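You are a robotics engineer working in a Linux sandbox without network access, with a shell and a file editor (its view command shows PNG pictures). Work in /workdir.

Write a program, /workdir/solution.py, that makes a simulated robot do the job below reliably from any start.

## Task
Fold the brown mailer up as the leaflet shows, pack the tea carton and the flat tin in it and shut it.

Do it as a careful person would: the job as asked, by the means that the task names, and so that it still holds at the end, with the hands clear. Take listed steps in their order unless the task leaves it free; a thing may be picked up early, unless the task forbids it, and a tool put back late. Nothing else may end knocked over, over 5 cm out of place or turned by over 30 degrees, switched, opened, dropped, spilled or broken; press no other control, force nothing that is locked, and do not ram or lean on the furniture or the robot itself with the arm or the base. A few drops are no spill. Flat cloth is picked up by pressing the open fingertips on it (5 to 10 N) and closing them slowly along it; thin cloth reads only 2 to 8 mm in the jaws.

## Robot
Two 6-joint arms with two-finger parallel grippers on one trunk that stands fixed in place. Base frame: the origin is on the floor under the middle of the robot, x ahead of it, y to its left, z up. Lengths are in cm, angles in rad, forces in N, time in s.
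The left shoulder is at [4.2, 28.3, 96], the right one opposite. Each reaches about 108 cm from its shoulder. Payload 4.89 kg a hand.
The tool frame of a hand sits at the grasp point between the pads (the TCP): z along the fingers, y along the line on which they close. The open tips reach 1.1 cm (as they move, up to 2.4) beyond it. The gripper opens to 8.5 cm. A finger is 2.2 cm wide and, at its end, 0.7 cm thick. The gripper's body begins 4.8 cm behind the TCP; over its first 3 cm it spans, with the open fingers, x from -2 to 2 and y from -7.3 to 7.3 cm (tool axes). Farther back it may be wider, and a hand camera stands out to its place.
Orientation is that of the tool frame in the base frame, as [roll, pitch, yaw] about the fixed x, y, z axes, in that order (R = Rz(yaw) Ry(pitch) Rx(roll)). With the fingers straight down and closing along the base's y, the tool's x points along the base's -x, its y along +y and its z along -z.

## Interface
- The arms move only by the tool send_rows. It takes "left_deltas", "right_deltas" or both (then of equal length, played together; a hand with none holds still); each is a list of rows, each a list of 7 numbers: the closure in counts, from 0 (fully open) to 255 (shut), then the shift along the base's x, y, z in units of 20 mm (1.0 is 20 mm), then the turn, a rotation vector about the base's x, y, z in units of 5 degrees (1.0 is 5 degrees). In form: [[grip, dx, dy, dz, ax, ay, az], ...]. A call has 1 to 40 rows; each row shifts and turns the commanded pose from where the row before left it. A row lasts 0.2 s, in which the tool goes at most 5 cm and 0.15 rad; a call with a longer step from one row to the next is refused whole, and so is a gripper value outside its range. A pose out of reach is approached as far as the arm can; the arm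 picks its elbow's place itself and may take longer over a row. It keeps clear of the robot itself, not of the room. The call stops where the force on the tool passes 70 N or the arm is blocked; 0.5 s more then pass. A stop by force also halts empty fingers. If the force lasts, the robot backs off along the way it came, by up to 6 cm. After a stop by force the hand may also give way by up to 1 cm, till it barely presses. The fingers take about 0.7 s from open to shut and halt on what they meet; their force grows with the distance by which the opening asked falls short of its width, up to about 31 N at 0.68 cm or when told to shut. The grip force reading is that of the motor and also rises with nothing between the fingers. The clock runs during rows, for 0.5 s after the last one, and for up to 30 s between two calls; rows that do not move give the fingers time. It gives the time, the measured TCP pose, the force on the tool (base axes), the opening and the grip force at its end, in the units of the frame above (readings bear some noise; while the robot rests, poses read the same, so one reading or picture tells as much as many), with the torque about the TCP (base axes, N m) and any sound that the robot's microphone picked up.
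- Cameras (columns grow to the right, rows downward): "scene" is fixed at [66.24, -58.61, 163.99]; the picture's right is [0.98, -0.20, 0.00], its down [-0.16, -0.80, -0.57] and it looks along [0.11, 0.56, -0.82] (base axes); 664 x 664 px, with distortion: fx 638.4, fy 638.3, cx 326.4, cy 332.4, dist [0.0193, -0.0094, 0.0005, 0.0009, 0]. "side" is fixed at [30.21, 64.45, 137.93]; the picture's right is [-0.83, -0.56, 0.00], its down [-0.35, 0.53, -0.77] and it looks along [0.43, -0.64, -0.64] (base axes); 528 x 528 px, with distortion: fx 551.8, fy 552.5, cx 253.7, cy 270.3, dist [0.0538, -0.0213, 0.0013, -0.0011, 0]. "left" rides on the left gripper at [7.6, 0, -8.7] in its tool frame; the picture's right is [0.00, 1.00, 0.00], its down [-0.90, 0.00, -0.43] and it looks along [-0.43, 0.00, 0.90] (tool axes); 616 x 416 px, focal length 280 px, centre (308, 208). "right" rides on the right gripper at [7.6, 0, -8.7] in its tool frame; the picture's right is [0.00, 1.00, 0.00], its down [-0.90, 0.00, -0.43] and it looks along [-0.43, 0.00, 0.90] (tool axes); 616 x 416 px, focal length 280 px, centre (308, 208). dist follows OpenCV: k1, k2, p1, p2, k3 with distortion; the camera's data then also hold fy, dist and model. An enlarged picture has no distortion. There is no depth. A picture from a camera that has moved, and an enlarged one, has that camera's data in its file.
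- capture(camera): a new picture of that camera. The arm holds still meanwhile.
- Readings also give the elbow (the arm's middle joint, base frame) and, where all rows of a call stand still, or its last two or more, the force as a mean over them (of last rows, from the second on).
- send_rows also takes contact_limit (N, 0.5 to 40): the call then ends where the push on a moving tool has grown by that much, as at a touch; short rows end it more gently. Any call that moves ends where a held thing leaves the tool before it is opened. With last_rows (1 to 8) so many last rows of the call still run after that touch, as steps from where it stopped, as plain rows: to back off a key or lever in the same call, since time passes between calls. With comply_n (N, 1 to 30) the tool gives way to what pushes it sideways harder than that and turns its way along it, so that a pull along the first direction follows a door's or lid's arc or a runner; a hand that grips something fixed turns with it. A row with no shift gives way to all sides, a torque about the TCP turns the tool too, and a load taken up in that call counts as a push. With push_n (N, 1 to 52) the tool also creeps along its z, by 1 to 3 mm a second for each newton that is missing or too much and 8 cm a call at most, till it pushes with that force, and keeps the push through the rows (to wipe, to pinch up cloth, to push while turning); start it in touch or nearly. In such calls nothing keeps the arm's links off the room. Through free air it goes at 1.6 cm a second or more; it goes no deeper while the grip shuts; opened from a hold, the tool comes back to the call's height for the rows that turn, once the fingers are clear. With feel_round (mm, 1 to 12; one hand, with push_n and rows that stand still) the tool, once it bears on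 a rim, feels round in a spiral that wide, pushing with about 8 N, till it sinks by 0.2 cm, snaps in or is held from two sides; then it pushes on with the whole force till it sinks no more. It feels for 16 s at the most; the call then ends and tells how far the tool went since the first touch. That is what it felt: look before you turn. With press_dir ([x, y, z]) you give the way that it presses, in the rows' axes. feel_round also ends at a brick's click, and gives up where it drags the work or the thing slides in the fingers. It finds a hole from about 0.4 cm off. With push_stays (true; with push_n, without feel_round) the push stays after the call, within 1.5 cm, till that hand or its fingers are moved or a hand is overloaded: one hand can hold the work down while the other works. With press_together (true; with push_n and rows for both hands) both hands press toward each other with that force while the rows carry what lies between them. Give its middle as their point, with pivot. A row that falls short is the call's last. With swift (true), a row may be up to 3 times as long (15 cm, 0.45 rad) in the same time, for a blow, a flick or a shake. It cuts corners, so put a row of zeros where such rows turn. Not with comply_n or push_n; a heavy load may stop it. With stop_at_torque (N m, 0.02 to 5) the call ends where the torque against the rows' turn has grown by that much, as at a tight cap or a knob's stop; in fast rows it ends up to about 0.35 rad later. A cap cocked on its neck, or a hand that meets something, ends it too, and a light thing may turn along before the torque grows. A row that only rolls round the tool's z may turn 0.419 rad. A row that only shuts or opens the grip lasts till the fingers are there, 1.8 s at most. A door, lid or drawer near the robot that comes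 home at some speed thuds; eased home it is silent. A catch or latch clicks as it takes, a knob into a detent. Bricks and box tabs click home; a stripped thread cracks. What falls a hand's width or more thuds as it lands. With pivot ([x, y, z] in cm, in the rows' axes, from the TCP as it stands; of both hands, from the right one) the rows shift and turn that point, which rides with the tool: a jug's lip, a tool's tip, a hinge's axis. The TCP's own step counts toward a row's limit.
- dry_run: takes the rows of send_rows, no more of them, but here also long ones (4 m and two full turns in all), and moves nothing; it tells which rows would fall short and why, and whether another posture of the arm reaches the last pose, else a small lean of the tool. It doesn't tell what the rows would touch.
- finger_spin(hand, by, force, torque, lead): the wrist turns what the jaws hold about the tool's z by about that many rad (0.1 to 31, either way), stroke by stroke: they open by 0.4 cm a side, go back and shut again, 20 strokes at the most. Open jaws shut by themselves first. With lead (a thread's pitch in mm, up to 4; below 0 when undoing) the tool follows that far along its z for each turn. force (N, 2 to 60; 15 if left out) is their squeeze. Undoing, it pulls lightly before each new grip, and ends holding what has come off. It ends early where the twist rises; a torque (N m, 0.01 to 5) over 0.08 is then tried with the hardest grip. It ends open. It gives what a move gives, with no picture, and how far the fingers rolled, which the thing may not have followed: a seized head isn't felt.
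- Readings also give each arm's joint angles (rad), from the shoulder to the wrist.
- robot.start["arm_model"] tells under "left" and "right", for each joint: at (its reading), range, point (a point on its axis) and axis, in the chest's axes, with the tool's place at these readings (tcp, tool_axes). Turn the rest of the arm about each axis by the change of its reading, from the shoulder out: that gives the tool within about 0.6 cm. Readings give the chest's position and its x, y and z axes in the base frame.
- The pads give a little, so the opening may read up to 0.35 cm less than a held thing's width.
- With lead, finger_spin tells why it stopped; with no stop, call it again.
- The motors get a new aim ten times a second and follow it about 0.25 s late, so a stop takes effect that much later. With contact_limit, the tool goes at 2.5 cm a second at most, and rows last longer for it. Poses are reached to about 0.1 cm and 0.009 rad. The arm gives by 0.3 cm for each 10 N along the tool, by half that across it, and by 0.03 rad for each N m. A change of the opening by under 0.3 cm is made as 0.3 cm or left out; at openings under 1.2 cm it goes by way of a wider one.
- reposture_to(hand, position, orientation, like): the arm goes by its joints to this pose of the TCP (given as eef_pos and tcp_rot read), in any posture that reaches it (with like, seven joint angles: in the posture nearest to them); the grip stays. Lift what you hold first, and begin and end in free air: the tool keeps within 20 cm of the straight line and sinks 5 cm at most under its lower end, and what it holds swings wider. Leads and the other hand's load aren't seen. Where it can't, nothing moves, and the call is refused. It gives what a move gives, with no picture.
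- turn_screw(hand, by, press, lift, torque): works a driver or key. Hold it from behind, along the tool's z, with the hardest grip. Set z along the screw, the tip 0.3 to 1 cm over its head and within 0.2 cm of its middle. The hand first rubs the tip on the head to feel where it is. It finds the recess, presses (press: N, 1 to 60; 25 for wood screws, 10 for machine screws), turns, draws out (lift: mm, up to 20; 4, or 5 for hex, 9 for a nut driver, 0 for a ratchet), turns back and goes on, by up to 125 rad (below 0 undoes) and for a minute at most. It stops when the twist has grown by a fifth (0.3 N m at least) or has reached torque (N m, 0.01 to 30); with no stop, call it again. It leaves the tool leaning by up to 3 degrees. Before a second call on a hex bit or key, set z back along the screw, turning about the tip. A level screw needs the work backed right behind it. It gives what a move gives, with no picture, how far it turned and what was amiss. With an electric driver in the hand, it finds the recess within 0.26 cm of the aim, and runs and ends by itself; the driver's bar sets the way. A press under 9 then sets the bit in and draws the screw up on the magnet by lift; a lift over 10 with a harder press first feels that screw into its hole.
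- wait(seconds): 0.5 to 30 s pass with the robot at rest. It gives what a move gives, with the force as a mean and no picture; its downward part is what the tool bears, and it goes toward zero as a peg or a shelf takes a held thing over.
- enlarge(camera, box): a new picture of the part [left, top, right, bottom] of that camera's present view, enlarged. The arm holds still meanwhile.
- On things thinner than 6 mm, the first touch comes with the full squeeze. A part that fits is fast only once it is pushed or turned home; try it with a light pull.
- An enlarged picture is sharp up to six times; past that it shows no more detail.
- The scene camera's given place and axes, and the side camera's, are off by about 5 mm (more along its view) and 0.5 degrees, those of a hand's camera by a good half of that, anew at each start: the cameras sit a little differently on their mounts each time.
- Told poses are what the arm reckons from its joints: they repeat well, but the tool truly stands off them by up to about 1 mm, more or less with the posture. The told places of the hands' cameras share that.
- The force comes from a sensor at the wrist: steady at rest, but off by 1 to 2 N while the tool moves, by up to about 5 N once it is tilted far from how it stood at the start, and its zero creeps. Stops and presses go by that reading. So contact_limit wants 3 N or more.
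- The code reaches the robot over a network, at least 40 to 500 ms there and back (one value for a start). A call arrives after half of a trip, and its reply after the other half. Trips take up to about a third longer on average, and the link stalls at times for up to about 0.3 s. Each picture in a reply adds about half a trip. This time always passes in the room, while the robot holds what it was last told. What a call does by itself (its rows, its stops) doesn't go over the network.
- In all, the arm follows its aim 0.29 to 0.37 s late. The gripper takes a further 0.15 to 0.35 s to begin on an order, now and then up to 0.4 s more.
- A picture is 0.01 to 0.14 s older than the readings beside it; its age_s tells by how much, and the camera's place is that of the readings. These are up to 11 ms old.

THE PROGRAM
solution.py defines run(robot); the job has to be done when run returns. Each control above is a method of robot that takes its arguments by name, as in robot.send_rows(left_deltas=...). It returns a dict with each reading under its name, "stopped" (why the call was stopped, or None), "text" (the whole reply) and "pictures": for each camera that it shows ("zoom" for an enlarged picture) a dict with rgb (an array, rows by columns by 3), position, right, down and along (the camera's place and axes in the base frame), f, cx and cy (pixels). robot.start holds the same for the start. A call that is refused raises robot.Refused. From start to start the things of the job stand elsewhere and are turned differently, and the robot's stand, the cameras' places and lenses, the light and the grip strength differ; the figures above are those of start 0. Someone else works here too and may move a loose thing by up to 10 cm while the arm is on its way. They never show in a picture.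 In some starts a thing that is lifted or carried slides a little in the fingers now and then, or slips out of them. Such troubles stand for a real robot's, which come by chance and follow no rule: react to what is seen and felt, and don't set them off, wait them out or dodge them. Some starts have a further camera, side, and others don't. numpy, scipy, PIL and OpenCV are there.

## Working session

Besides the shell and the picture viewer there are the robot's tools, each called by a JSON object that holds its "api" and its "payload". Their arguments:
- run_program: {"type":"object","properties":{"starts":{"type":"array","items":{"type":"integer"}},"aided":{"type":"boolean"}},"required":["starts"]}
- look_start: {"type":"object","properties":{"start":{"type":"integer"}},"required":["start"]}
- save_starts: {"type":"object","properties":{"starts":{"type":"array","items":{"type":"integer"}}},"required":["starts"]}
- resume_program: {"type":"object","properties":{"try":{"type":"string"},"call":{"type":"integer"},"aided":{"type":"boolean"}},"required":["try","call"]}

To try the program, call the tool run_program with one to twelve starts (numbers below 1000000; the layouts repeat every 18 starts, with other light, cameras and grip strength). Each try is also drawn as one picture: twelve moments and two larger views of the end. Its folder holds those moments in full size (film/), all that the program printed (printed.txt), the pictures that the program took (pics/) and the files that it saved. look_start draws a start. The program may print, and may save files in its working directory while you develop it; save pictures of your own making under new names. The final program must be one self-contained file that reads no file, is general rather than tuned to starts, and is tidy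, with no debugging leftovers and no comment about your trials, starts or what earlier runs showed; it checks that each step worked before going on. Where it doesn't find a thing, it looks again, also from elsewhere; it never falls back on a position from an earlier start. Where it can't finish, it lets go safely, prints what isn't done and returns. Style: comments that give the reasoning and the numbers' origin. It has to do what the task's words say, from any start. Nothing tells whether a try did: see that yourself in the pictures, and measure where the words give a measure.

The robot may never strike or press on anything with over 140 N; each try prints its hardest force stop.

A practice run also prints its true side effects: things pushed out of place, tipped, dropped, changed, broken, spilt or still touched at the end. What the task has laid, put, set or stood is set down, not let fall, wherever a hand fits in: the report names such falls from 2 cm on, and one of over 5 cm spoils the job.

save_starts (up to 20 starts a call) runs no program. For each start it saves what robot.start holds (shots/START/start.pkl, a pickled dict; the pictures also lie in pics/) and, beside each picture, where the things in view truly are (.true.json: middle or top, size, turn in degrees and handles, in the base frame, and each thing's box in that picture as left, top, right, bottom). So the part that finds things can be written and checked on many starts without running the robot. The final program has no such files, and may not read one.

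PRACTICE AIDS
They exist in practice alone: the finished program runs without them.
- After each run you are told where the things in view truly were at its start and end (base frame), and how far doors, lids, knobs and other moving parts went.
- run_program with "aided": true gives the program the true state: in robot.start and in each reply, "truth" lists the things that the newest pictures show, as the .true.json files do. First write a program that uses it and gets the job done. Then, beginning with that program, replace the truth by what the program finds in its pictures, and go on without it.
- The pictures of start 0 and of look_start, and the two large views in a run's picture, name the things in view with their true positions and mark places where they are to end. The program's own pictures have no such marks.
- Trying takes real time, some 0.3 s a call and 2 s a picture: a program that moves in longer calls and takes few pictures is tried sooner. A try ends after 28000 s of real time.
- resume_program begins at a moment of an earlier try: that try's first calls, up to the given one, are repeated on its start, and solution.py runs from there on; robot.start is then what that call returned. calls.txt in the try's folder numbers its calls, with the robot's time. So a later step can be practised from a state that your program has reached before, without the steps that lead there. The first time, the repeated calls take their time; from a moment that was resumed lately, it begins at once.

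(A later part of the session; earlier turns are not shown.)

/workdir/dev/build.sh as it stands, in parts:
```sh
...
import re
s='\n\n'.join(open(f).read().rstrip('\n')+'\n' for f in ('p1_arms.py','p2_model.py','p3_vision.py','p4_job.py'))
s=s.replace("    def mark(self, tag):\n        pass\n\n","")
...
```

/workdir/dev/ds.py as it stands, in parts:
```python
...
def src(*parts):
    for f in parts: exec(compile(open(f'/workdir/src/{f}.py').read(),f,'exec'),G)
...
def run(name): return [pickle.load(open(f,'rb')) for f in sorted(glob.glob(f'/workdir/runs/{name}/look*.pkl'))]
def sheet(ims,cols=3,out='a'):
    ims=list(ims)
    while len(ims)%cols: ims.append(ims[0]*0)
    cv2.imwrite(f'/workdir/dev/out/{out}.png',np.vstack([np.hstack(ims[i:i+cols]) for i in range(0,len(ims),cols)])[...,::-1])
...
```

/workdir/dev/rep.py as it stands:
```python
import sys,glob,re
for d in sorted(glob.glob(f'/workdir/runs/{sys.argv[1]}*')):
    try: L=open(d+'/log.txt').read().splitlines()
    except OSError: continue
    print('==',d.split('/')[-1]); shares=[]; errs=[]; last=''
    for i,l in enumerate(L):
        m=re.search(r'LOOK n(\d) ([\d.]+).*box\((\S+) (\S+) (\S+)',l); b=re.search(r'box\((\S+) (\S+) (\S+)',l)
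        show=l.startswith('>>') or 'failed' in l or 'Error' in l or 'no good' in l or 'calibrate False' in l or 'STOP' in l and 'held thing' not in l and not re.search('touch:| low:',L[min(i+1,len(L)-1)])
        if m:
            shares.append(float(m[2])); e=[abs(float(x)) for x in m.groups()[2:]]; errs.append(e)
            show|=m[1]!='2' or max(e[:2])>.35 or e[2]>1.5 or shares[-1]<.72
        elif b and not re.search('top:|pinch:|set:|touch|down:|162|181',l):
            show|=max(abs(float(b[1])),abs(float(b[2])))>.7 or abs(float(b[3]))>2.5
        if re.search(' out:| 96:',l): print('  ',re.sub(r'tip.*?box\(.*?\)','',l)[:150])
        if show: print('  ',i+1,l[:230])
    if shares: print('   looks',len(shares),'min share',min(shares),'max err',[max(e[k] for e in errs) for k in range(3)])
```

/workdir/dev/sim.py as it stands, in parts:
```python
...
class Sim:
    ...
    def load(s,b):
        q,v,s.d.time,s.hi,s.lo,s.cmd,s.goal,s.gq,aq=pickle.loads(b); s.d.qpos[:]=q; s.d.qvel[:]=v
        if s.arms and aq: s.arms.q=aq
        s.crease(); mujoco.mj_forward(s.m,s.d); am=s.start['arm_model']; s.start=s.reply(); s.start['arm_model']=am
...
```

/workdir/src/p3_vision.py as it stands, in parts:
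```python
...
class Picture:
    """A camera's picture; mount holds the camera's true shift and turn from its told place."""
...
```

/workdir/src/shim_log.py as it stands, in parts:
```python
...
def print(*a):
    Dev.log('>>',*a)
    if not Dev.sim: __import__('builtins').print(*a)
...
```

{"api": "run_program", "payload": {"starts": [36,38,48,49,52,45], "aided": true}}

```text
start 36: the program ran to its end; ended at 507 s after 210 calls; force stops 0; side effects: none; picture: runs/024_start36/film.png
truly, at the start (base frame, cm): brown mailer middle [70.8, -8.4, 74.1], turned -118.0 degrees; tea carton middle [76.5, 32.1, 75.0], turned 114.0 degrees; brown mailer inside top [71.2, -8.6, 74.3], turned -118.0 degrees; flat tin middle [72.8, -36.4, 74.9], turned -150.0 degrees; brown mailer right inner wall middle [61.9, -25.4, 74.1], turned to 0.0 degrees (shut 90.0, open 0.0); brown mailer right wall top middle [63.5, -22.4, 74.1], turned to 0.0 degrees (shut 90.0, open 0.0); brown mailer right outer wall middle [65.1, -19.3, 74.1], turned to -0.0 degrees (shut 90.0, open 0.0); brown mailer right back ear middle [73.2, -22.3, 74.1], turned to 0.0 degrees (shut 90.0, open 0.0); brown mailer right lid wing middle [81.4, -25.5, 74.1], turned to 0.0 degrees (shut 90.0, open 0.0); brown mailer right front ear middle [58.0, -14.4, 74.1], turned to -0.0 degrees (shut 90.0, open 0.0); brown mailer left front ear middle [68.4, 5.5, 74.1], turned to -0.0 degrees (shut 90.0, open 0.0); brown mailer left inner wall middle [79.7, 8.6, 74.1], turned to 0.0 degrees (shut 90.0, open 0.0); brown mailer back wall middle [78.5, -12.4, 74.1], turned to -0.0 degrees (shut 90.0, open 0.0); brown mailer left wall top middle [78.1, 5.5, 74.1], turned to 0.0 degrees (shut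 90.0, open 0.0); brown mailer left outer wall middle [76.5, 2.4, 74.1], turned to -0.0 degrees (shut 90.0, open 0.0); brown mailer lid middle [86.1, -16.4, 74.1], turned to -0.0 degrees (shut 90.0, open 0.0)
truly, at the end (base frame, cm): brown mailer middle [65.8, -0.1, 74.1], turned -92.0 degrees; tea carton middle [76.5, 32.1, 75.0], turned 114.0 degrees; brown mailer inside top [66.2, -0.1, 74.3], turned -92.0 degrees; flat tin middle [72.8, -36.4, 74.9], turned -150.0 degrees; brown mailer right lid wing middle [71.7, -10.5, 85.8], turned to 0.1 degrees (shut 90.0, open 0.0); brown mailer right inner wall middle [65.2, -19.2, 74.2], turned to 0.4 degrees (shut 90.0, open 0.0); brown mailer left wall top middle [66.1, 13.0, 79.4], turned to 32.7 degrees (shut 90.0, open 0.0); brown mailer left lid wing middle [72.3, 10.0, 85.8], turned to 0.2 degrees (shut 90.0, open 0.0); brown mailer left inner wall middle [66.1, 10.2, 80.8], turned to 75.9 degrees (shut 90.0, open 0.0); brown mailer right wall top middle [65.3, -15.8, 74.2], turned to -0.4 degrees (shut 90.0, open 0.0); brown mailer left outer wall middle [66.1, 11.0, 76.6], turned to 50.4 degrees (shut 90.0, open 0.0); brown mailer right front ear middle [62.2, -8.9, 77.3], turned to 85.0 degrees (shut 90.0, open 0.0); brown mailer left front ear middle [62.7, 9.0, 77.3], turned to 83.1 degrees (shut 90.0, open 0.0); brown mailer right outer wall middle [65.4, -12.3, 74.2], turned to 0.4 degrees (shut 90.0, open 0.0); brown mailer right back ear middle [68.8, -9.2, 77.3], turned to 83.6 degrees (shut 90.0, open 0.0); brown mailer left back ear middle [69.3, 8.8, 77.3], turned to 84.4 degrees (shut 90.0, open 0.0)
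truly, parts that move: brown mailer right inner wall turns from 90 (shut) to 0 (open) degrees: 0 at the start, 0 to 0.5 on the way, 0.4 at the end; brown mailer right wall top turns from 90 (shut) to 0 (open) degrees: 0 at the start, -0.4 to 0 on the way, -0.4 at the end; brown mailer right outer wall turns from 90 (shut) to 0 (open) degrees: -0 at the start, -0 to 2 on the way, 0.4 at the end; brown mailer right back ear turns from 90 (shut) to 0 (open) degrees: 0 at the start, -36.2 to 147.1 on the way, 83.6 at the end; brown mailer right lid wing turns from 90 (shut) to 0 (open) degrees: 0 at the start, 0 to 0.1 on the way, 0.1 at the end; brown mailer right front ear turns from 90 (shut) to 0 (open) degrees: -0 at the start, -27.8 to 149.5 on the way, 85 at the end; brown mailer left front ear turns from 90 (shut) to 0 (open) degrees: -0 at the start, -27.8 to 144.9 on the way, 83.1 at the end; brown mailer left inner wall turns from 90 (shut) to 0 (open) degrees: 0 at the start, 0 to 132.9 on the way, 75.9 at the end
roll_side: the left outer wall is at 51 degrees
roll_side: the left outer wall is at 52 degrees
roll_side: the left outer wall is at 51 degrees
Giving up: the left outer wall does not stay folded. Not done: roll and lock the side walls, pack the tea carton, pack the flat tin, shut the lid

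start 38: the program ran to its end; ended at 712 s after 320 calls; force stops 0; side effects: none; picture: runs/024_start38/film.png
truly, at the start (base frame, cm): brown mailer middle [38.3, -9.5, 74.1], turned -130.0 degrees; tea carton middle [42.1, 27.8, 75.0], turned 133.0 degrees; brown mailer inside top [38.6, -9.8, 74.3], turned -130.0 degrees; flat tin middle [36.6, -34.6, 74.9], turned -169.0 degrees; brown mailer left inner wall middle [50.6, 5.2, 74.1], turned to 0.0 degrees (shut 90.0, open 0.0); brown mailer left wall top middle [48.4, 2.5, 74.1], turned to 0.0 degrees (shut 90.0, open 0.0); brown mailer left outer wall middle [46.2, -0.1, 74.1], turned to -0.0 degrees (shut 90.0, open 0.0); brown mailer left front ear middle [38.9, 4.5, 74.1], turned to -0.0 degrees (shut 90.0, open 0.0); brown mailer tuck flap middle [57.8, -25.9, 74.1], turned to -0.0 degrees (shut 90.0, open 0.0); brown mailer left back ear middle [52.0, -6.5, 74.1], turned to 0.0 degrees (shut 90.0, open 0.0); brown mailer lid middle [51.5, -20.6, 74.1], turned to -0.0 degrees (shut 90.0, open 0.0); brown mailer right lid wing middle [44.9, -28.5, 74.1], turned to 0.0 degrees (shut 90.0, open 0.0); mailer leaflet middle [79.3, -3.9, 87.3], turned -93.0 degrees; brown mailer left lid wing middle [58.1, -12.7, 74.1], turned to 0.0 degrees (shut 90.0, open 0.0); brown mailer front wall middle [31.6, -4.0, 74.1], turned to 0.0 degrees (shut 90.0, open 0.0); brown mailer back wall middle [45.0, -15.1, 74.1], turned to -0.0 degrees (shut 90.0, open 0.0)
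truly, at the end (base frame, cm): brown mailer middle [48.4, -5.2, 74.1], turned -91.0 degrees; tea carton middle [48.8, -4.0, 75.3], turned 91.0 degrees; brown mailer inside top [48.8, -5.2, 74.3], turned -91.0 degrees; flat tin middle [48.9, -5.1, 77.2], turned 180.0 degrees; brown mailer right wall top middle [48.3, -14.0, 80.4], turned to 90.8 degrees (shut 90.0, open 0.0); brown mailer right outer wall middle [48.3, -14.3, 77.3], turned to 89.6 degrees (shut 90.0, open 0.0); brown mailer right back ear middle [51.3, -14.0, 77.1], turned to 89.5 degrees (shut 90.0, open 0.0); brown mailer right lid wing middle [48.4, -13.1, 77.9], turned to 91.6 degrees (shut 90.0, open 0.0); brown mailer right inner wall middle [48.3, -13.6, 77.3], turned to 88.5 degrees (shut 90.0, open 0.0); brown mailer right front ear middle [45.2, -13.9, 77.2], turned to 89.5 degrees (shut 90.0, open 0.0); brown mailer lid middle [48.4, -5.2, 80.2], turned to 91.3 degrees (shut 90.0, open 0.0); green t-shirt middle [61.7, 55.3, 77.7], its own corners (two of the hem, then the upper outer ends) [[60.7, 46.9, 74.2], [58.9, 56.0, 74.2], [71.8, 56.9, 74.1], [54.2, 49.5, 74.1]], the middle of its top edge [68.6, 64.1, 74.7], 17% lying open; brown mailer back wall middle [53.9, -5.3, 77.3], turned to 91.1 degrees (shut 90.0, open 0.0); brown mailer left wall top middle [48.5, 3.6, 80.5], turned to 90.1 degrees (shut 90.0, open 0.0); brown mailer left outer wall middle [48.5, 3.9, 77.3], turned to 89.6 degrees (shut 90.0, open 0.0); brown mailer tuck flap middle [43.1, -5.2, 77.2], turned to 88.3 degrees (shut 90.0, open 0.0)
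truly, parts that move: brown mailer left inner wall turns from 90 (shut) to 0 (open) degrees: 0 at the start, 0 to 108.8 on the way, 89.2 at the end; brown mailer left wall top turns from 90 (shut) to 0 (open) degrees: 0 at the start, -0.5 to 99.3 on the way, 90.1 at the end; brown mailer left outer wall turns from 90 (shut) to 0 (open) degrees: -0 at the start, -0 to 90.4 on the way, 89.6 at the end; brown mailer left front ear turns from 90 (shut) to 0 (open) degrees: -0 at the start, -37.7 to 147.4 on the way, 89.5 at the end; brown mailer tuck flap turns from 90 (shut) to 0 (open) degrees: -0 at the start, -0 to 113.9 on the way, 88.3 at the end; brown mailer left back ear turns from 90 (shut) to 0 (open) degrees: 0 at the start, -33.6 to 150.3 on the way, 89.5 at the end; brown mailer lid turns from 90 (shut) to 0 (open) degrees: -0 at the start, -4.3 to 91.3 on the way, 91.3 at the end; brown mailer right lid wing turns from 90 (shut) to 0 (open) degrees: 0 at the start, 0 to 161.5 on the way, 91.6 at the end
tuck_flap: the flap is at 69 degrees
The mailer is folded, packed and shut.

start 48: the program ran to its end; ended at 681 s after 305 calls; force stops 0; side effects: none; picture: runs/024_start48/film.png
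truly, at the start (base frame, cm): brown mailer middle [34.8, 2.5, 74.1], turned -75.0 degrees; tea carton middle [39.2, 34.6, 75.0], turned -67.0 degrees; brown mailer inside top [35.2, 2.6, 74.3], turned -75.0 degrees; flat tin middle [36.4, -29.6, 74.9], turned -66.0 degrees; brown mailer right back ear middle [45.9, -6.2, 74.1], turned to 0.0 degrees (shut 90.0, open 0.0); brown mailer right inner wall middle [39.7, -16.1, 74.1], turned to 0.0 degrees (shut 90.0, open 0.0); brown mailer right lid wing middle [54.1, -3.1, 74.1], turned to 0.0 degrees (shut 90.0, open 0.0); brown mailer right wall top middle [38.8, -12.7, 74.1], turned to 0.0 degrees (shut 90.0, open 0.0); brown mailer right outer wall middle [37.9, -9.4, 74.1], turned to -0.0 degrees (shut 90.0, open 0.0); brown mailer left lid wing middle [48.9, 16.8, 74.1], turned to 0.0 degrees (shut 90.0, open 0.0); mailer leaflet middle [75.4, 1.7, 87.3], turned -81.0 degrees; brown mailer back wall middle [43.2, 4.7, 74.1], turned to -0.0 degrees (shut 90.0, open 0.0); brown mailer lid middle [51.5, 6.9, 74.1], turned to -0.0 degrees (shut 90.0, open 0.0); brown mailer left back ear middle [40.2, 15.5, 74.1], turned to 0.0 degrees (shut 90.0, open 0.0); brown mailer right front ear middle [29.4, -10.5, 74.1], turned to -0.0 degrees (shut 90.0, open 0.0); brown mailer tuck flap middle [59.4, 9.0, 74.1], turned to -0.0 degrees (shut 90.0, open 0.0)
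truly, at the end (base frame, cm): brown mailer middle [44.2, 1.9, 74.1], turned -89.0 degrees; tea carton middle [44.5, 2.7, 75.3], turned -88.0 degrees; brown mailer inside top [44.6, 1.9, 74.3], turned -89.0 degrees; flat tin middle [44.5, 2.2, 77.2], turned -179.0 degrees; brown mailer left wall top middle [44.0, 10.6, 80.4], turned to 92.1 degrees (shut 90.0, open 0.0); brown mailer left outer wall middle [44.0, 11.0, 77.3], turned to 89.6 degrees (shut 90.0, open 0.0); brown mailer left back ear middle [47.1, 10.7, 77.1], turned to 89.5 degrees (shut 90.0, open 0.0); brown mailer left lid wing middle [44.2, 9.7, 77.9], turned to 92.0 degrees (shut 90.0, open 0.0); brown mailer left inner wall middle [44.0, 10.3, 77.3], turned to 87.2 degrees (shut 90.0, open 0.0); brown mailer right wall top middle [44.3, -6.9, 80.5], turned to 87.3 degrees (shut 90.0, open 0.0); brown mailer left front ear middle [40.9, 10.6, 77.2], turned to 89.5 degrees (shut 90.0, open 0.0); brown mailer right outer wall middle [44.3, -7.2, 77.3], turned to 89.6 degrees (shut 90.0, open 0.0); brown mailer right back ear middle [47.3, -6.8, 77.1], turned to 89.5 degrees (shut 90.0, open 0.0); brown mailer right inner wall middle [44.3, -6.5, 77.4], turned to 92.1 degrees (shut 90.0, open 0.0); brown mailer right lid wing middle [44.4, -6.0, 77.9], turned to 90.6 degrees (shut 90.0, open 0.0); brown mailer right front ear middle [41.2, -6.9, 77.2], turned to 89.5 degrees (shut 90.0, open 0.0)
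truly, parts that move: brown mailer right back ear turns from 90 (shut) to 0 (open) degrees: 0 at the start, -33.1 to 151.8 on the way, 89.5 at the end; brown mailer right inner wall turns from 90 (shut) to 0 (open) degrees: 0 at the start, 0 to 110 on the way, 92.1 at the end; brown mailer right lid wing turns from 90 (shut) to 0 (open) degrees: 0 at the start, 0 to 160.6 on the way, 90.6 at the end; brown mailer right wall top turns from 90 (shut) to 0 (open) degrees: 0 at the start, -0.5 to 88.5 on the way, 87.3 at the end; brown mailer right outer wall turns from 90 (shut) to 0 (open) degrees: -0 at the start, -0 to 90.4 on the way, 89.6 at the end; brown mailer left lid wing turns from 90 (shut) to 0 (open) degrees: 0 at the start, 0 to 159 on the way, 92 at the end; brown mailer back wall turns from 90 (shut) to 0 (open) degrees: -0 at the start, -0 to 149.4 on the way, 91.1 at the end; brown mailer lid turns from 90 (shut) to 0 (open) degrees: -0 at the start, -4.2 to 91.4 on the way, 91.4 at the end
The mailer is folded, packed and shut.

start 49: the program ran to its end; ended at 556 s after 214 calls; force stops 0; side effects: mailer front is still touched; picture: runs/024_start49/film.png
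truly, at the start (base frame, cm): brown mailer middle [37.8, -13.1, 74.1], turned -113.0 degrees; tea carton middle [37.0, 27.4, 75.0], turned -23.0 degrees; brown mailer inside top [38.1, -13.2, 74.3], turned -113.0 degrees; flat tin middle [43.2, -38.3, 74.9], turned 48.0 degrees; brown mailer right lid wing middle [49.7, -29.3, 74.1], turned to 0.0 degrees (shut 90.0, open 0.0); brown mailer tuck flap middle [61.2, -23.0, 74.1], turned to -0.0 degrees (shut 90.0, open 0.0); brown mailer right back ear middle [41.3, -26.7, 74.1], turned to 0.0 degrees (shut 90.0, open 0.0); brown mailer left inner wall middle [45.2, 4.6, 74.1], turned to 0.0 degrees (shut 90.0, open 0.0); brown mailer lid middle [53.7, -19.8, 74.1], turned to -0.0 degrees (shut 90.0, open 0.0); brown mailer left back ear middle [50.0, -6.1, 74.1], turned to 0.0 degrees (shut 90.0, open 0.0); brown mailer left wall top middle [43.9, 1.4, 74.1], turned to 0.0 degrees (shut 90.0, open 0.0); mailer leaflet middle [80.3, -4.9, 87.3], turned -94.0 degrees; brown mailer left lid wing middle [57.7, -10.3, 74.1], turned to 0.0 degrees (shut 90.0, open 0.0); brown mailer left outer wall middle [42.5, -1.8, 74.1], turned to -0.0 degrees (shut 90.0, open 0.0); brown mailer back wall middle [45.8, -16.5, 74.1], turned to -0.0 degrees (shut 90.0, open 0.0); brown mailer left front ear middle [34.2, 0.6, 74.1], turned to -0.0 degrees (shut 90.0, open 0.0)
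truly, at the end (base frame, cm): brown mailer middle [47.1, -5.3, 74.2], turned -91.0 degrees; tea carton middle [37.0, 27.4, 75.0], turned -23.0 degrees; brown mailer inside top [47.5, -5.3, 74.3], turned -91.0 degrees; flat tin middle [43.2, -38.3, 74.9], turned 48.0 degrees; brown mailer right wall top middle [47.0, -14.0, 80.5], turned to 89.8 degrees (shut 90.0, open 0.0); brown mailer right inner wall middle [47.0, -13.7, 77.4], turned to 89.6 degrees (shut 90.0, open 0.0); brown mailer front wall middle [41.5, -5.2, 77.3], turned to 90.2 degrees (shut 90.0, open 0.0); brown mailer right outer wall middle [47.0, -14.4, 77.3], turned to 89.6 degrees (shut 90.0, open 0.0); brown mailer right back ear middle [50.1, -14.1, 77.2], turned to 89.5 degrees (shut 90.0, open 0.0); brown mailer right lid wing middle [52.6, -15.6, 85.9], turned to 0.7 degrees (shut 90.0, open 0.0); brown mailer back wall middle [52.6, -5.3, 77.3], turned to 89.4 degrees (shut 90.0, open 0.0); brown mailer lid middle [52.7, -5.3, 85.8], turned to 0.4 degrees (shut 90.0, open 0.0); brown mailer left front ear middle [44.1, 3.5, 77.2], turned to 89.5 degrees (shut 90.0, open 0.0); brown mailer left inner wall middle [47.2, 3.1, 77.4], turned to 91.4 degrees (shut 90.0, open 0.0); brown mailer left wall top middle [47.2, 3.5, 80.5], turned to 88.0 degrees (shut 90.0, open 0.0); brown mailer left outer wall middle [47.2, 3.8, 77.3], turned to 89.6 degrees (shut 90.0, open 0.0)
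truly, parts that move: brown mailer right lid wing turns from 90 (shut) to 0 (open) degrees: 0 at the start, 0 to 0.7 on the way, 0.7 at the end; brown mailer tuck flap turns from 90 (shut) to 0 (open) degrees: -0 at the start, -0 to 0.9 on the way, 0.8 at the end; brown mailer right back ear turns from 90 (shut) to 0 (open) degrees: 0 at the start, -32.4 to 147.9 on the way, 89.5 at the end; brown mailer left inner wall turns from 90 (shut) to 0 (open) degrees: 0 at the start, 0 to 109.7 on the way, 91.4 at the end; brown mailer lid turns from 90 (shut) to 0 (open) degrees: -0 at the start, -0.3 to 1.5 on the way, 0.4 at the end; brown mailer left back ear turns from 90 (shut) to 0 (open) degrees: 0 at the start, -32.4 to 153 on the way, 89.5 at the end; brown mailer left wall top turns from 90 (shut) to 0 (open) degrees: 0 at the start, -0.5 to 99.2 on the way, 88 at the end; brown mailer left lid wing turns from 90 (shut) to 0 (open) degrees: 0 at the start, 0 to 0.1 on the way, 0.1 at the end
lay_tea: the tea carton has been moved
Giving up: the left hand does not get there. Not done: pack the tea carton, pack the flat tin, shut the lid

start 52: the program ran to its end; ended at 246 s after 101 calls; force stops 0; side effects: mailer left inner is still touched; picture: runs/024_start52/film.png
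truly, at the start (base frame, cm): brown mailer middle [35.0, -14.7, 74.1], turned -117.0 degrees; tea carton middle [36.0, 18.4, 75.0], turned -174.0 degrees; brown mailer inside top [35.4, -14.9, 74.3], turned -117.0 degrees; flat tin middle [36.7, -38.4, 74.9], turned -74.0 degrees; mailer leaflet middle [75.2, -10.9, 87.3], turned -91.0 degrees; brown mailer left inner wall middle [43.6, 2.4, 74.1], turned to 0.0 degrees (shut 90.0, open 0.0); brown mailer left back ear middle [47.7, -8.6, 74.1], turned to 0.0 degrees (shut 90.0, open 0.0); brown mailer left wall top middle [42.1, -0.7, 74.1], turned to 0.0 degrees (shut 90.0, open 0.0); brown mailer left lid wing middle [55.0, -13.3, 74.1], turned to 0.0 degrees (shut 90.0, open 0.0); brown mailer left outer wall middle [40.5, -3.8, 74.1], turned to -0.0 degrees (shut 90.0, open 0.0); brown mailer right lid wing middle [45.8, -31.7, 74.1], turned to 0.0 degrees (shut 90.0, open 0.0); brown mailer left front ear middle [32.4, -0.8, 74.1], turned to -0.0 degrees (shut 90.0, open 0.0); brown mailer back wall middle [42.8, -18.6, 74.1], turned to -0.0 degrees (shut 90.0, open 0.0); brown mailer tuck flap middle [57.7, -26.2, 74.1], turned to -0.0 degrees (shut 90.0, open 0.0); brown mailer lid middle [50.4, -22.5, 74.1], turned to -0.0 degrees (shut 90.0, open 0.0); brown mailer right back ear middle [37.6, -28.6, 74.1], turned to 0.0 degrees (shut 90.0, open 0.0)
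truly, at the end (base frame, cm): brown mailer middle [43.5, -9.1, 74.2], turned -90.0 degrees; tea carton middle [36.0, 18.4, 75.0], turned -174.0 degrees; brown mailer inside top [43.9, -9.1, 74.3], turned -90.0 degrees; flat tin middle [36.7, -38.4, 74.9], turned -74.0 degrees; brown mailer left wall top middle [43.5, 6.6, 74.1], turned to -0.4 degrees (shut 90.0, open 0.0); brown mailer left inner wall middle [43.5, 10.1, 74.1], turned to 0.4 degrees (shut 90.0, open 0.0); brown mailer left outer wall middle [43.5, 3.1, 74.2], turned to -0.0 degrees (shut 90.0, open 0.0); brown mailer left front ear middle [37.2, 2.0, 77.2], turned to -17.1 degrees (shut 90.0, open 0.0); brown mailer left back ear middle [50.0, 2.0, 77.1], turned to -12.3 degrees (shut 90.0, open 0.0); brown mailer left lid wing middle [50.6, 1.2, 85.8], turned to 0.1 degrees (shut 90.0, open 0.0); brown mailer right front ear middle [37.2, -20.2, 77.2], turned to -17.1 degrees (shut 90.0, open 0.0); brown mailer front wall middle [37.9, -9.1, 77.3], turned to 89.2 degrees (shut 90.0, open 0.0); brown mailer back wall middle [49.5, -9.1, 77.3], turned to 81.8 degrees (shut 90.0, open 0.0); brown mailer right inner wall middle [43.5, -28.3, 74.2], turned to 0.5 degrees (shut 90.0, open 0.0); brown mailer right wall top middle [43.5, -24.8, 74.2], turned to -0.5 degrees (shut 90.0, open 0.0); brown mailer lid middle [50.6, -9.1, 85.7], turned to 1.3 degrees (shut 90.0, open 0.0)
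truly, parts that move: brown mailer left inner wall turns from 90 (shut) to 0 (open) degrees: 0 at the start, 0 to 0.5 on the way, 0.4 at the end; brown mailer left back ear turns from 90 (shut) to 0 (open) degrees: 0 at the start, -28.5 to 1.4 on the way, -12.3 at the end; brown mailer left wall top turns from 90 (shut) to 0 (open) degrees: 0 at the start, -0.5 to 0 on the way, -0.4 at the end; brown mailer left lid wing turns from 90 (shut) to 0 (open) degrees: 0 at the start, 0 to 0.1 on the way, 0.1 at the end; brown mailer left outer wall turns from 90 (shut) to 0 (open) degrees: -0 at the start, -0 to 3 on the way, -0 at the end; brown mailer right lid wing turns from 90 (shut) to 0 (open) degrees: 0 at the start, 0 to 0.7 on the way, 0.7 at the end; brown mailer left front ear turns from 90 (shut) to 0 (open) degrees: -0 at the start, -36.3 to -0 on the way, -17.1 at the end; brown mailer back wall turns from 90 (shut) to 0 (open) degrees: -0 at the start, -0 to 148.4 on the way, 81.8 at the end
fold_ears: the right hand does not get there
fold_ears: the right front ear is at -17 degrees
fold_ears: the right hand does not get there
Giving up: the right hand does not get there. Not done: turn the ears in, roll and lock the side walls, pack the tea carton, pack the flat tin, shut the lid

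start 45: the program ran to its end; ended at 49 s after 28 calls; force stops 0; side effects: none; picture: runs/024_start45/film.png
truly, at the start (base frame, cm): brown mailer middle [34.8, -1.6, 74.1], turned -58.0 degrees; tea carton middle [34.4, 35.1, 75.0], turned -79.0 degrees; brown mailer inside top [35.1, -1.4, 74.3], turned -58.0 degrees; flat tin middle [37.5, -28.0, 74.9], turned 96.0 degrees; mailer leaflet middle [74.2, 9.0, 87.3], turned -87.0 degrees; brown mailer tuck flap middle [56.4, 11.8, 74.1], turned to -0.0 degrees (shut 90.0, open 0.0); brown mailer left lid wing middle [44.0, 16.2, 74.1], turned to 0.0 degrees (shut 90.0, open 0.0); brown mailer lid middle [49.4, 7.5, 74.1], turned to -0.0 degrees (shut 90.0, open 0.0); brown mailer right lid wing middle [54.9, -1.3, 74.1], turned to 0.0 degrees (shut 90.0, open 0.0); brown mailer left back ear middle [36.1, 12.4, 74.1], turned to 0.0 degrees (shut 90.0, open 0.0); brown mailer back wall middle [42.2, 3.0, 74.1], turned to -0.0 degrees (shut 90.0, open 0.0); brown mailer right inner wall middle [44.8, -17.9, 74.1], turned to 0.0 degrees (shut 90.0, open 0.0); brown mailer right back ear middle [47.9, -6.6, 74.1], turned to 0.0 degrees (shut 90.0, open 0.0); brown mailer right wall top middle [43.0, -15.0, 74.1], turned to 0.0 degrees (shut 90.0, open 0.0); brown mailer left outer wall middle [28.3, 8.8, 74.1], turned to -0.0 degrees (shut 90.0, open 0.0); brown mailer left wall top middle [26.5, 11.8, 74.1], turned to 0.0 degrees (shut 90.0, open 0.0)
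truly, at the end (base frame, cm): brown mailer middle [34.8, -1.6, 74.1], turned -58.0 degrees; tea carton middle [34.4, 35.1, 75.0], turned -79.0 degrees; brown mailer inside top [35.1, -1.4, 74.3], turned -58.0 degrees; flat tin middle [37.5, -28.0, 74.9], turned 96.0 degrees; brown mailer right inner wall middle [44.9, -17.9, 74.1], turned to -0.0 degrees (shut 90.0, open 0.0); brown mailer left lid wing middle [44.0, 16.2, 74.1], turned to 0.0 degrees (shut 90.0, open 0.0); brown mailer right wall top middle [43.0, -15.0, 74.1], turned to -0.0 degrees (shut 90.0, open 0.0); brown mailer right outer wall middle [41.2, -12.0, 74.1], turned to 0.0 degrees (shut 90.0, open 0.0); brown mailer tuck flap middle [56.4, 11.8, 74.1], turned to -0.0 degrees (shut 90.0, open 0.0); brown mailer right front ear middle [33.4, -15.7, 74.2], turned to 0.0 degrees (shut 90.0, open 0.0); brown mailer left back ear middle [36.2, 12.4, 74.2], turned to 0.0 degrees (shut 90.0, open 0.0); brown mailer lid middle [49.4, 7.5, 74.1], turned to 0.0 degrees (shut 90.0, open 0.0); brown mailer right back ear middle [47.9, -6.6, 74.2], turned to 0.0 degrees (shut 90.0, open 0.0); green t-shirt middle [56.7, 60.3, 77.7], its own corners (two of the hem, then the upper outer ends) [[55.7, 51.9, 74.2], [53.9, 61.0, 74.2], [66.8, 61.9, 74.1], [49.2, 54.5, 74.1]], the middle of its top edge [63.6, 69.1, 74.7], 17% lying open; brown mailer left inner wall middle [24.7, 14.7, 74.2], turned to -0.0 degrees (shut 90.0, open 0.0); brown mailer back wall middle [42.2, 3.0, 74.1], turned to -0.0 degrees (shut 90.0, open 0.0)
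truly, parts that move: brown mailer tuck flap turns from 90 (shut) to 0 (open) degrees: -0 at the start, -0 to -0 on the way, -0 at the end; brown mailer left lid wing turns from 90 (shut) to 0 (open) degrees: 0 at the start, 0 to 0 on the way, 0 at the end; brown mailer lid turns from 90 (shut) to 0 (open) degrees: -0 at the start, -0 to -0 on the way, 0 at the end; brown mailer right lid wing turns from 90 (shut) to 0 (open) degrees: 0 at the start, 0 to 0 on the way, 0 at the end; brown mailer left back ear turns from 90 (shut) to 0 (open) degrees: 0 at the start, 0 to 0 on the way, 0 at the end; brown mailer back wall turns from 90 (shut) to 0 (open) degrees: -0 at the start, -0 to -0 on the way, -0 at the end; brown mailer right inner wall turns from 90 (shut) to 0 (open) degrees: 0 at the start, 0 to 0 on the way, -0 at the end; brown mailer right back ear turns from 90 (shut) to 0 (open) degrees: 0 at the start, 0 to 0 on the way, 0 at the end
Giving up: the tea carton is not to be seen. Not done: find the things, raise the front and back walls, turn the ears in, roll and lock the side walls, pack the tea carton, pack the flat tin, shut the lid
```

```bash
cd /workdir; python dev/rep.py 024
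```

```text
== 024_start36
   13 109 l LOOK n2 0.71 2s: at(65.2 0.1 74.0 -0.4) bw=43 fw=68 box(0.1 -0.0 0.4 0.0) BW=43 FW=64
   44 >> roll_side: the left outer wall is at 51 degrees
   51 >> roll_side: the left outer wall is at 52 degrees
   58 >> roll_side: the left outer wall is at 51 degrees
   59 >> Giving up: the left outer wall does not stay folded. Not done: roll and lock the side walls, pack the tea carton, pack the flat tin, shut the lid
   looks 10 min share 0.71 max err [0.1, 0.1, 0.9]
== 024_start38
   514 l out:   ff0 tea(0.1 0.9 1.3 1.0 0.0) fla(-11.2 -30.0 0.9 11.0 0.0)
   555 r out:   ff0 tea(0.0 -1.4 1.3 1.0 0.0) fla(0.1 -0.3 3.2 0.0 0.0)
   669 l 96:  F=88 RW=92
   91 >> tuck_flap: the flap is at 69 degrees
   701 l 96:  F=88 RW=92
   96 >> The mailer is folded, packed and shut.
   looks 17 min share 0.84 max err [0.2, 0.3, 0.7]
== 024_start45
   4    no good
   6    no good
   8    no good
   9    no good
   10 >> Giving up: the tea carton is not to be seen. Not done: find the things, raise the front and back walls, turn the ears in, roll and lock the side walls, pack the tea carton, pack the flat tin, shut the lid
== 024_start48
   514 l out:  LWT=92 LIW=87 RWT=87 RIW=92 ff0 tea(0.2 1.0 1.4 1.0 0.0) fla(-7.4 -31.4 1.0 24.0 0.0)
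   556 r out:  LWT=92 RWT=87 RIW=92 ff0 tea(0.1 -1.0 1.4 1.0 0.0) fla(0.1 -0.4 3.3 0.0 0.0)
   670 l 96:  F=88 LW=92 LWT=92 LIW=87 RWT=87
   91 >> The mailer is folded, packed and shut.
   looks 16 min share 0.83 max err [0.1, 0.2, 0.5]
== 024_start49
   59    no good
   60 >> lay_tea: the tea carton has been moved
   61 >> Giving up: the left hand does not get there. Not done: pack the tea carton, pack the flat tin, shut the lid
   looks 10 min share 0.84 max err [0.1, 0.2, 0.8]
== 024_start52
   4    no good
   25 >> fold_ears: the right hand does not get there
   27 >> fold_ears: the right front ear is at -17 degrees
   28 >> fold_ears: the right hand does not get there
   29 >> Giving up: the right hand does not get there. Not done: turn the ears in, roll and lock the side walls, pack the tea carton, pack the flat tin, shut the lid
   looks 5 min share 0.83 max err [0.1, 0.1, 0.2]
```

```bash
cd /workdir; sed -n 32,58p runs/024_start36/log.txt | cut -c1-210 | sed 's/LFE=.*RBE=[0-9]*//; s/lfe=.*rbe=[0-9]*//'; echo; sed -n 20,29p runs/024_start52/log.txt | cut -c1-200; tail -12 runs/024_start52/calls.txt | cut -c1-260; echo; tail -8 runs/024_start49/calls.txt | cut -c1-260; sed -n 3,9p runs/024_start45/log.txt; ls runs/024_start45 runs/024_start49 | tr '\n' ' '
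```

```text
288 l LOOK n2 0.90 2s: at(65.8 -0.0 74.0 -0.7) bw=90 fw=88  box(-0.1 0.1 -0.3 0.0) LBE=85 RFE=85 RBE=84
311 l pry z=-0.09 k=0.36: tip(0.1 23.3 0.0) w0.00 F(0.1 15.8 2.0) H23 box(-0.1 0.0 -0.3 0.0) 
318 l top: tip(0.2 18.6 5.2) w0.00 F(-0.9 0.9 -0.9) H24 box(-0.1 -0.1 -0.3 0.0) 
321 l set: tip(0.1 23.5 3.8) w0.00 F(-0.5 -0.7 -0.1) H23 box(-0.1 -0.1 -0.3 0.0) 
337 l LOOK n2 0.87 1s: at(65.7 -0.1 74.0 -1.1) bw=90 fw=88  box(-0.0 0.1 0.1 0.0) 
342 l under: tip(-0.3 21.6 1.3) w0.00 F(-0.9 -0.3 -0.2) H26 box(-0.0 0.1 0.1 0.0) 
   STOP stopped in row 9 (left hand): the held thing left the tool; the commanded pose is now the 
357 l 160: tip(-0.5 8.0 1.6) w2.55 F(-0.1 3.4 3.7) H25 box(-0.0 0.0 0.1 0.0) BW=88 FW=86 LWT=26 LIW=133 RFE=85 RBE=84
366 l shut: tip(-0.5 8.7 1.7) w0.92 F(-0.1 0.8 -3.6) H6 box(-0.0 -0.1 -0.1 0.0) BW=88 FW=86 LWT=58 LIW=122 RFE=85 RBE=84
372 l free: tip(0.0 8.7 9.4) w0.00 F(-0.2 -0.4 0.0) H5 box(-0.0 0.0 -0.1 0.0) BW=88 FW=86 
376 l seat: tip(0.0 8.5 6.6) w0.00 F(-4.8 -0.9 22.7) H4 box(-0.0 0.0 -0.1 0.0) BW=88 FW=86 
384 l LOOK n2 0.94 2s: at(65.8 -0.2 74.0 -1.5) bw=88 fw=86  box(-0.1 0.1 0.5 0.0) BW=88 FW=86 LIW=76 RFE=85 RBE=84
>> roll_side: the left outer wall is at 51 degrees
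   STOP stopped in row 31 (left hand): the held thing left the tool; the commanded pose is now the
411 l 160: tip(-0.5 7.9 1.7) w2.71 F(1.7 1.0 0.9) H26 box(-0.1 -0.0 0.3 0.0) BW=87 FW=85 LWT=43 LIW=116 RFE=85 RBE=84
421 l shut: tip(-0.5 8.7 1.9) w0.92 F(0.3 1.8 -0.4) H6 box(-0.1 -0.1 0.3 0.0) BW=87 FW=85 LWT=58 LIW=122 RFE=85 RBE=84
428 l free: tip(-0.0 8.6 9.5) w0.00 F(-0.0 0.2 -0.4) H5 box(-0.1 0.1 0.3 0.0) BW=87 FW=85 
432 l seat: tip(-0.0 8.5 6.6) w0.00 F(-5.2 -0.9 22.5) H4 box(-0.1 0.1 0.3 0.0) BW=87 FW=86 
441 l LOOK n2 0.91 1s: at(65.8 -0.2 74.0 -1.7) bw=87 fw=85  box(-0.1 0.1 0.7 0.0) BW=87 FW=86 LIW=76 RFE=85 RBE=84
>> roll_side: the left outer wall is at 52 degrees
   STOP stopped in row 31 (left hand): the held thing left the tool; the commanded pose is now the
467 l 160: tip(-0.5 7.9 1.7) w2.76 F(0.8 2.8 1.8) H25 box(-0.0 0.0 -0.0 0.0) BW=86 FW=85 LWT=44 LIW=114 RFE=85 RBE=84
475 l shut: tip(-0.5 8.7 1.9) w0.92 F(-0.3 2.4 -2.9) H6 box(-0.0 0.0 -0.2 0.0) BW=86 FW=85 LWT=57 LIW=122 RFE=85 RBE=84
482 l free: tip(0.1 8.6 9.5) w0.00 F(-0.0 0.2 -0.1) H5 box(-0.0 0.1 -0.0 0.0) BW=86 FW=85 
487 l seat: tip(0.0 8.5 6.6) w0.00 F(-4.8 -1.4 20.4) H5 box(-0.0 0.1 -0.0 0.0) BW=86 FW=86 
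496 l LOOK n2 0.94 1s: at(65.8 -0.2 74.0 -2.0) bw=87 fw=85  box(-0.0 0.1 0.0 0.0) BW=86 FW=86 LIW=76 RFE=85 RBE=84
>> roll_side: the left outer wall is at 51 degrees

177 r top 155 146.2: tip(2.4 -0.2 2.8) w0.00 F(2.3 2.1 18.4) H33 box(-0.0 -0.1 -0.2 0.0) BW=145 LFE=-17 LBE=-16 RBE=-16
191 r set: tip(13.2 19.9 19.1) w0.00 F(0.2 0.1 0.4) H33 box(-0.0 -0.1 -0.2 0.0) BW=88 LFE=-17 LBE=-12 RBE=-12
195 r LOOK n2 0.83 2s: at(43.6 -9.1 74.0 -0.0) bw=89 fw=88 lfe=-16 lbe=-12 rfe=-16 rbe=-14 box(-0.1 -0.0 0.0 0.0) BW=88 LFE=-17 LBE=-12 RFE=-17
206 r ear: tip(2.9 6.1 1.2) w0.00 F(-3.0 2.1 2.5) H32 box(-0.1 -0.0 0.0 0.0) BW=83 LFE=-17 LBE=-12 RFE=-17 RBE=153
214 r set: tip(3.7 20.8 11.5) w0.00 F(-1.7 1.4 1.8) H32 box(-0.1 -0.0 0.0 0.0) LFE=-17 LBE=-12 RBE=87
>> fold_ears: the right hand does not get there
230 r LOOK n2 0.87 2s: at(43.6 -9.1 74.0 0.1) bw=83 fw=89 lfe=-16 lbe=-12 rfe=-17 rbe=86 box(-0.1 -0.0 -0.1 0.0) BW=82 RFE=-17 RBE=87
>> fold_ears: the right front ear is at -17 degrees
>> fold_ears: the right hand does not get there
>> Giving up: the right hand does not get there. Not done: turn the ears in, roll and lock the side walls, pack the tea carton, pack the flat tin, shut the lid
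90 223.7 s send_rows
91 225.7 s send_rows
92 227.6 s send_rows
93 227.8 s capture
94 229.5 s send_rows
95 229.7 s capture
96 235.5 s send_rows
97 238.3 s send_rows
98 240.0 s send_rows
99 242.2 s send_rows
100 244.4 s send_rows
101 246.2 s send_rows

207 537.8 s dry_run
208 538.1 s dry_run
209 545.9 s send_rows
210 546.2 s capture
211 549.1 s send_rows
212 550.5 s send_rows
213 553.9 s send_rows
214 555.8 s send_rows
   calibrate True {'x': np.float64(34.93), 'y': np.float64(-1.62), 'z': np.float64(73.98), 'yaw': np.float64(31.91)} {'left': [-0.05, 0.02, 0.21, 0.09, 0.18, -0.24], 'right': [0.2, 0.02, 0.65, 0.03, -0.18, -0.25]}
   no good
   good flat tin [ 37.6 -28.   74.   96.3] err [0.1 0.  0.3]
   no good
   good flat tin [ 37.6 -27.9  74.   95.7] err [ 0.1  0.1 -0.3]
   no good
   no good
runs/024_start45: calls.txt film film.png log.txt look00.pkl look01.pkl look02.pkl look03.pkl look04.pkl look05.pkl look06.pkl look07.pkl look08.pkl look09.pkl look10.pkl look11.pkl pics printed.txt solution.py  runs/024_start49: calls.txt film film.png log.txt look00.pkl look01.pkl look02.pkl look03.pkl look04.pkl look05.pkl look06.pkl look07.pkl look08.pkl look09.pkl look10.pkl look11.pkl look12.pkl look13.pkl look14.pkl look15.pkl look16.pkl look17.pkl look18.pkl look19.pkl look20.pkl look21.pkl look22.pkl look23.pkl look24.pkl look25.pkl look26.pkl look27.pkl look28.pkl look29.pkl pics printed.txt solution.py 
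```

```bash
cd /workdir; cat dev/ds.py; cat > dev/sheet.py <<'EOF'
import sys,pickle,cv2,numpy as np
ims=[]
for a in sys.argv[1:]:
    r,ns=a.split(':')
    for n in ns.split(','):
        d=pickle.load(open(f'/workdir/runs/{r}/look{int(n):02d}.pkl','rb')); im=np.ascontiguousarray(d['picture']['rgb'][...,::-1]); cv2.putText(im,f"{r} {n} {d['hand']} {d['where'][-3:]}",(3,14),0,.45,(0,0,255),1); ims.append(im)
ims+=[ims[0]*0]*(len(ims)%2)
cv2.imwrite('/workdir/dev/out/s.png',np.vstack([np.hstack(ims[i:i+2]) for i in range(0,len(ims),2)]))
EOF
python dev/sheet.py 024_start45:6,8,10 024_start49:29 024_start52:6 024_start49:28; sed -n 32,38p runs/024_start36/log.txt | grep -o "^[0-9]* l [A-Za-z]*\| l[owi][wt]=[0-9]*\| L[OWI][WT]=[0-9]*" | tr -d '\n'
```

```text
"""dataset helpers"""
import pickle,glob,sys,time,numpy as np,cv2
np.set_printoptions(precision=2,suppress=True,linewidth=200)
G={}
def src(*parts):
    for f in parts: exec(compile(open(f'/workdir/src/{f}.py').read(),f,'exec'),G)
src('p1_arms','p2_model')
TN={'floor':None,'flap':'tuck flap','left wing':'left lid wing','right wing':'right lid wing'}
def truth(d):
    T=d['truth']; m=T['brown mailer']; a=m['yaw']+90
    if 'left outer wall' in d['now'] and 'right outer wall' in d['now']:
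        v=np.array(T['left outer wall']['pivot'])-T['right outer wall']['pivot']; a2=np.degrees(np.arctan2(-v[0],v[1])); a=(a+2*a2)/3 if abs(a-a2)<2 else a2
    s=dict.fromkeys(G['PANELS'],0.); s.update(x=m['centre'][0],y=m['centre'][1],z=74.,yaw=a)
    s.update({n:T[TN.get(n,n)]['now'] for n in G['PANELS'] if TN.get(n,n) in T}); return s
def run(name): return [pickle.load(open(f,'rb')) for f in sorted(glob.glob(f'/workdir/runs/{name}/look*.pkl'))]
def sheet(ims,cols=3,out='a'):
    ims=list(ims)
    while len(ims)%cols: ims.append(ims[0]*0)
    cv2.imwrite(f'/workdir/dev/out/{out}.png',np.vstack([np.hstack(ims[i:i+cols]) for i in range(0,len(ims),cols)])[...,::-1])
def label(im,t):
    im=np.ascontiguousarray(im).copy(); cv2.putText(im,t,(4,14),0,.45,(0,0,0),3); cv2.putText(im,t,(4,14),0,.45,(255,255,0),1); return im
288 l LOOK311 l pry318 l top LWT=15 LIW=60321 l set LWT=3 LIW=31337 l LOOK lwt=23 liw=8342 l under LWT=3 LIW=31
```

View /workdir/dev/out/s.png

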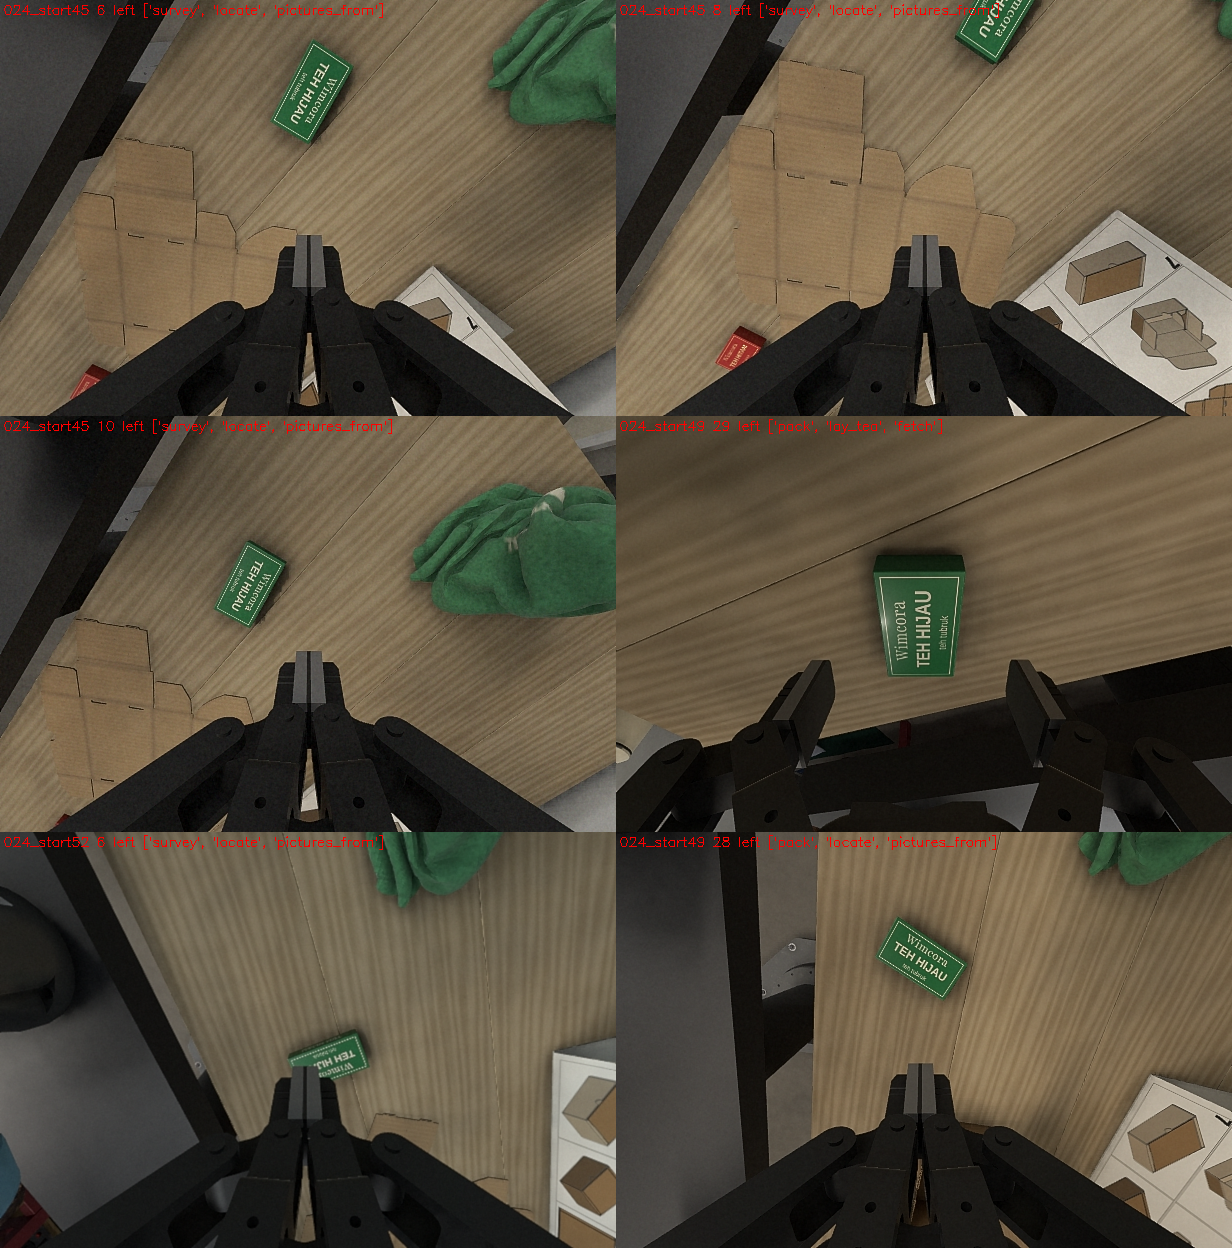

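```bash
cd /workdir/dev; cat > g4.py <<'EOF'
from ds import *
src('p3_vision'); globals().update(G)
ims=[]
for r,n,box in(('024_start45',6,(250,20,380,160)),('024_start49',29,(240,125,370,265))):
    d=run(r)[n]; P=Picture(d['picture'],d['mounts'][d['hand']]); x0,y0,x1,y1=box; rgb=d['picture']['rgb']
    for im in (np.clip(rgb*2.,0,255).astype(np.uint8),np.repeat(P.usable[...,None]*255,3,2).astype(np.uint8),np.repeat(np.clip(128-60*(2*P.redness-P.brownness+.08),0,255)[...,None],3,2).astype(np.uint8)):
        ims.append(cv2.resize(im[y0:y1,x0:x1],None,fx=2.5,fy=2.5,interpolation=0))
print(rgb[136:160:3,300], rgb[380,50], rgb[300,190])
sheet(ims,3)
EOF
python g4.py
```

```text
[[34 28 20]
 [13 17  7]
 [13 25 12]
 [17 30 14]
 [18 31 16]
 [18 32 17]
 [14 34 16]
 [41 77 47]] [8 7 5] [25 21 18]
```

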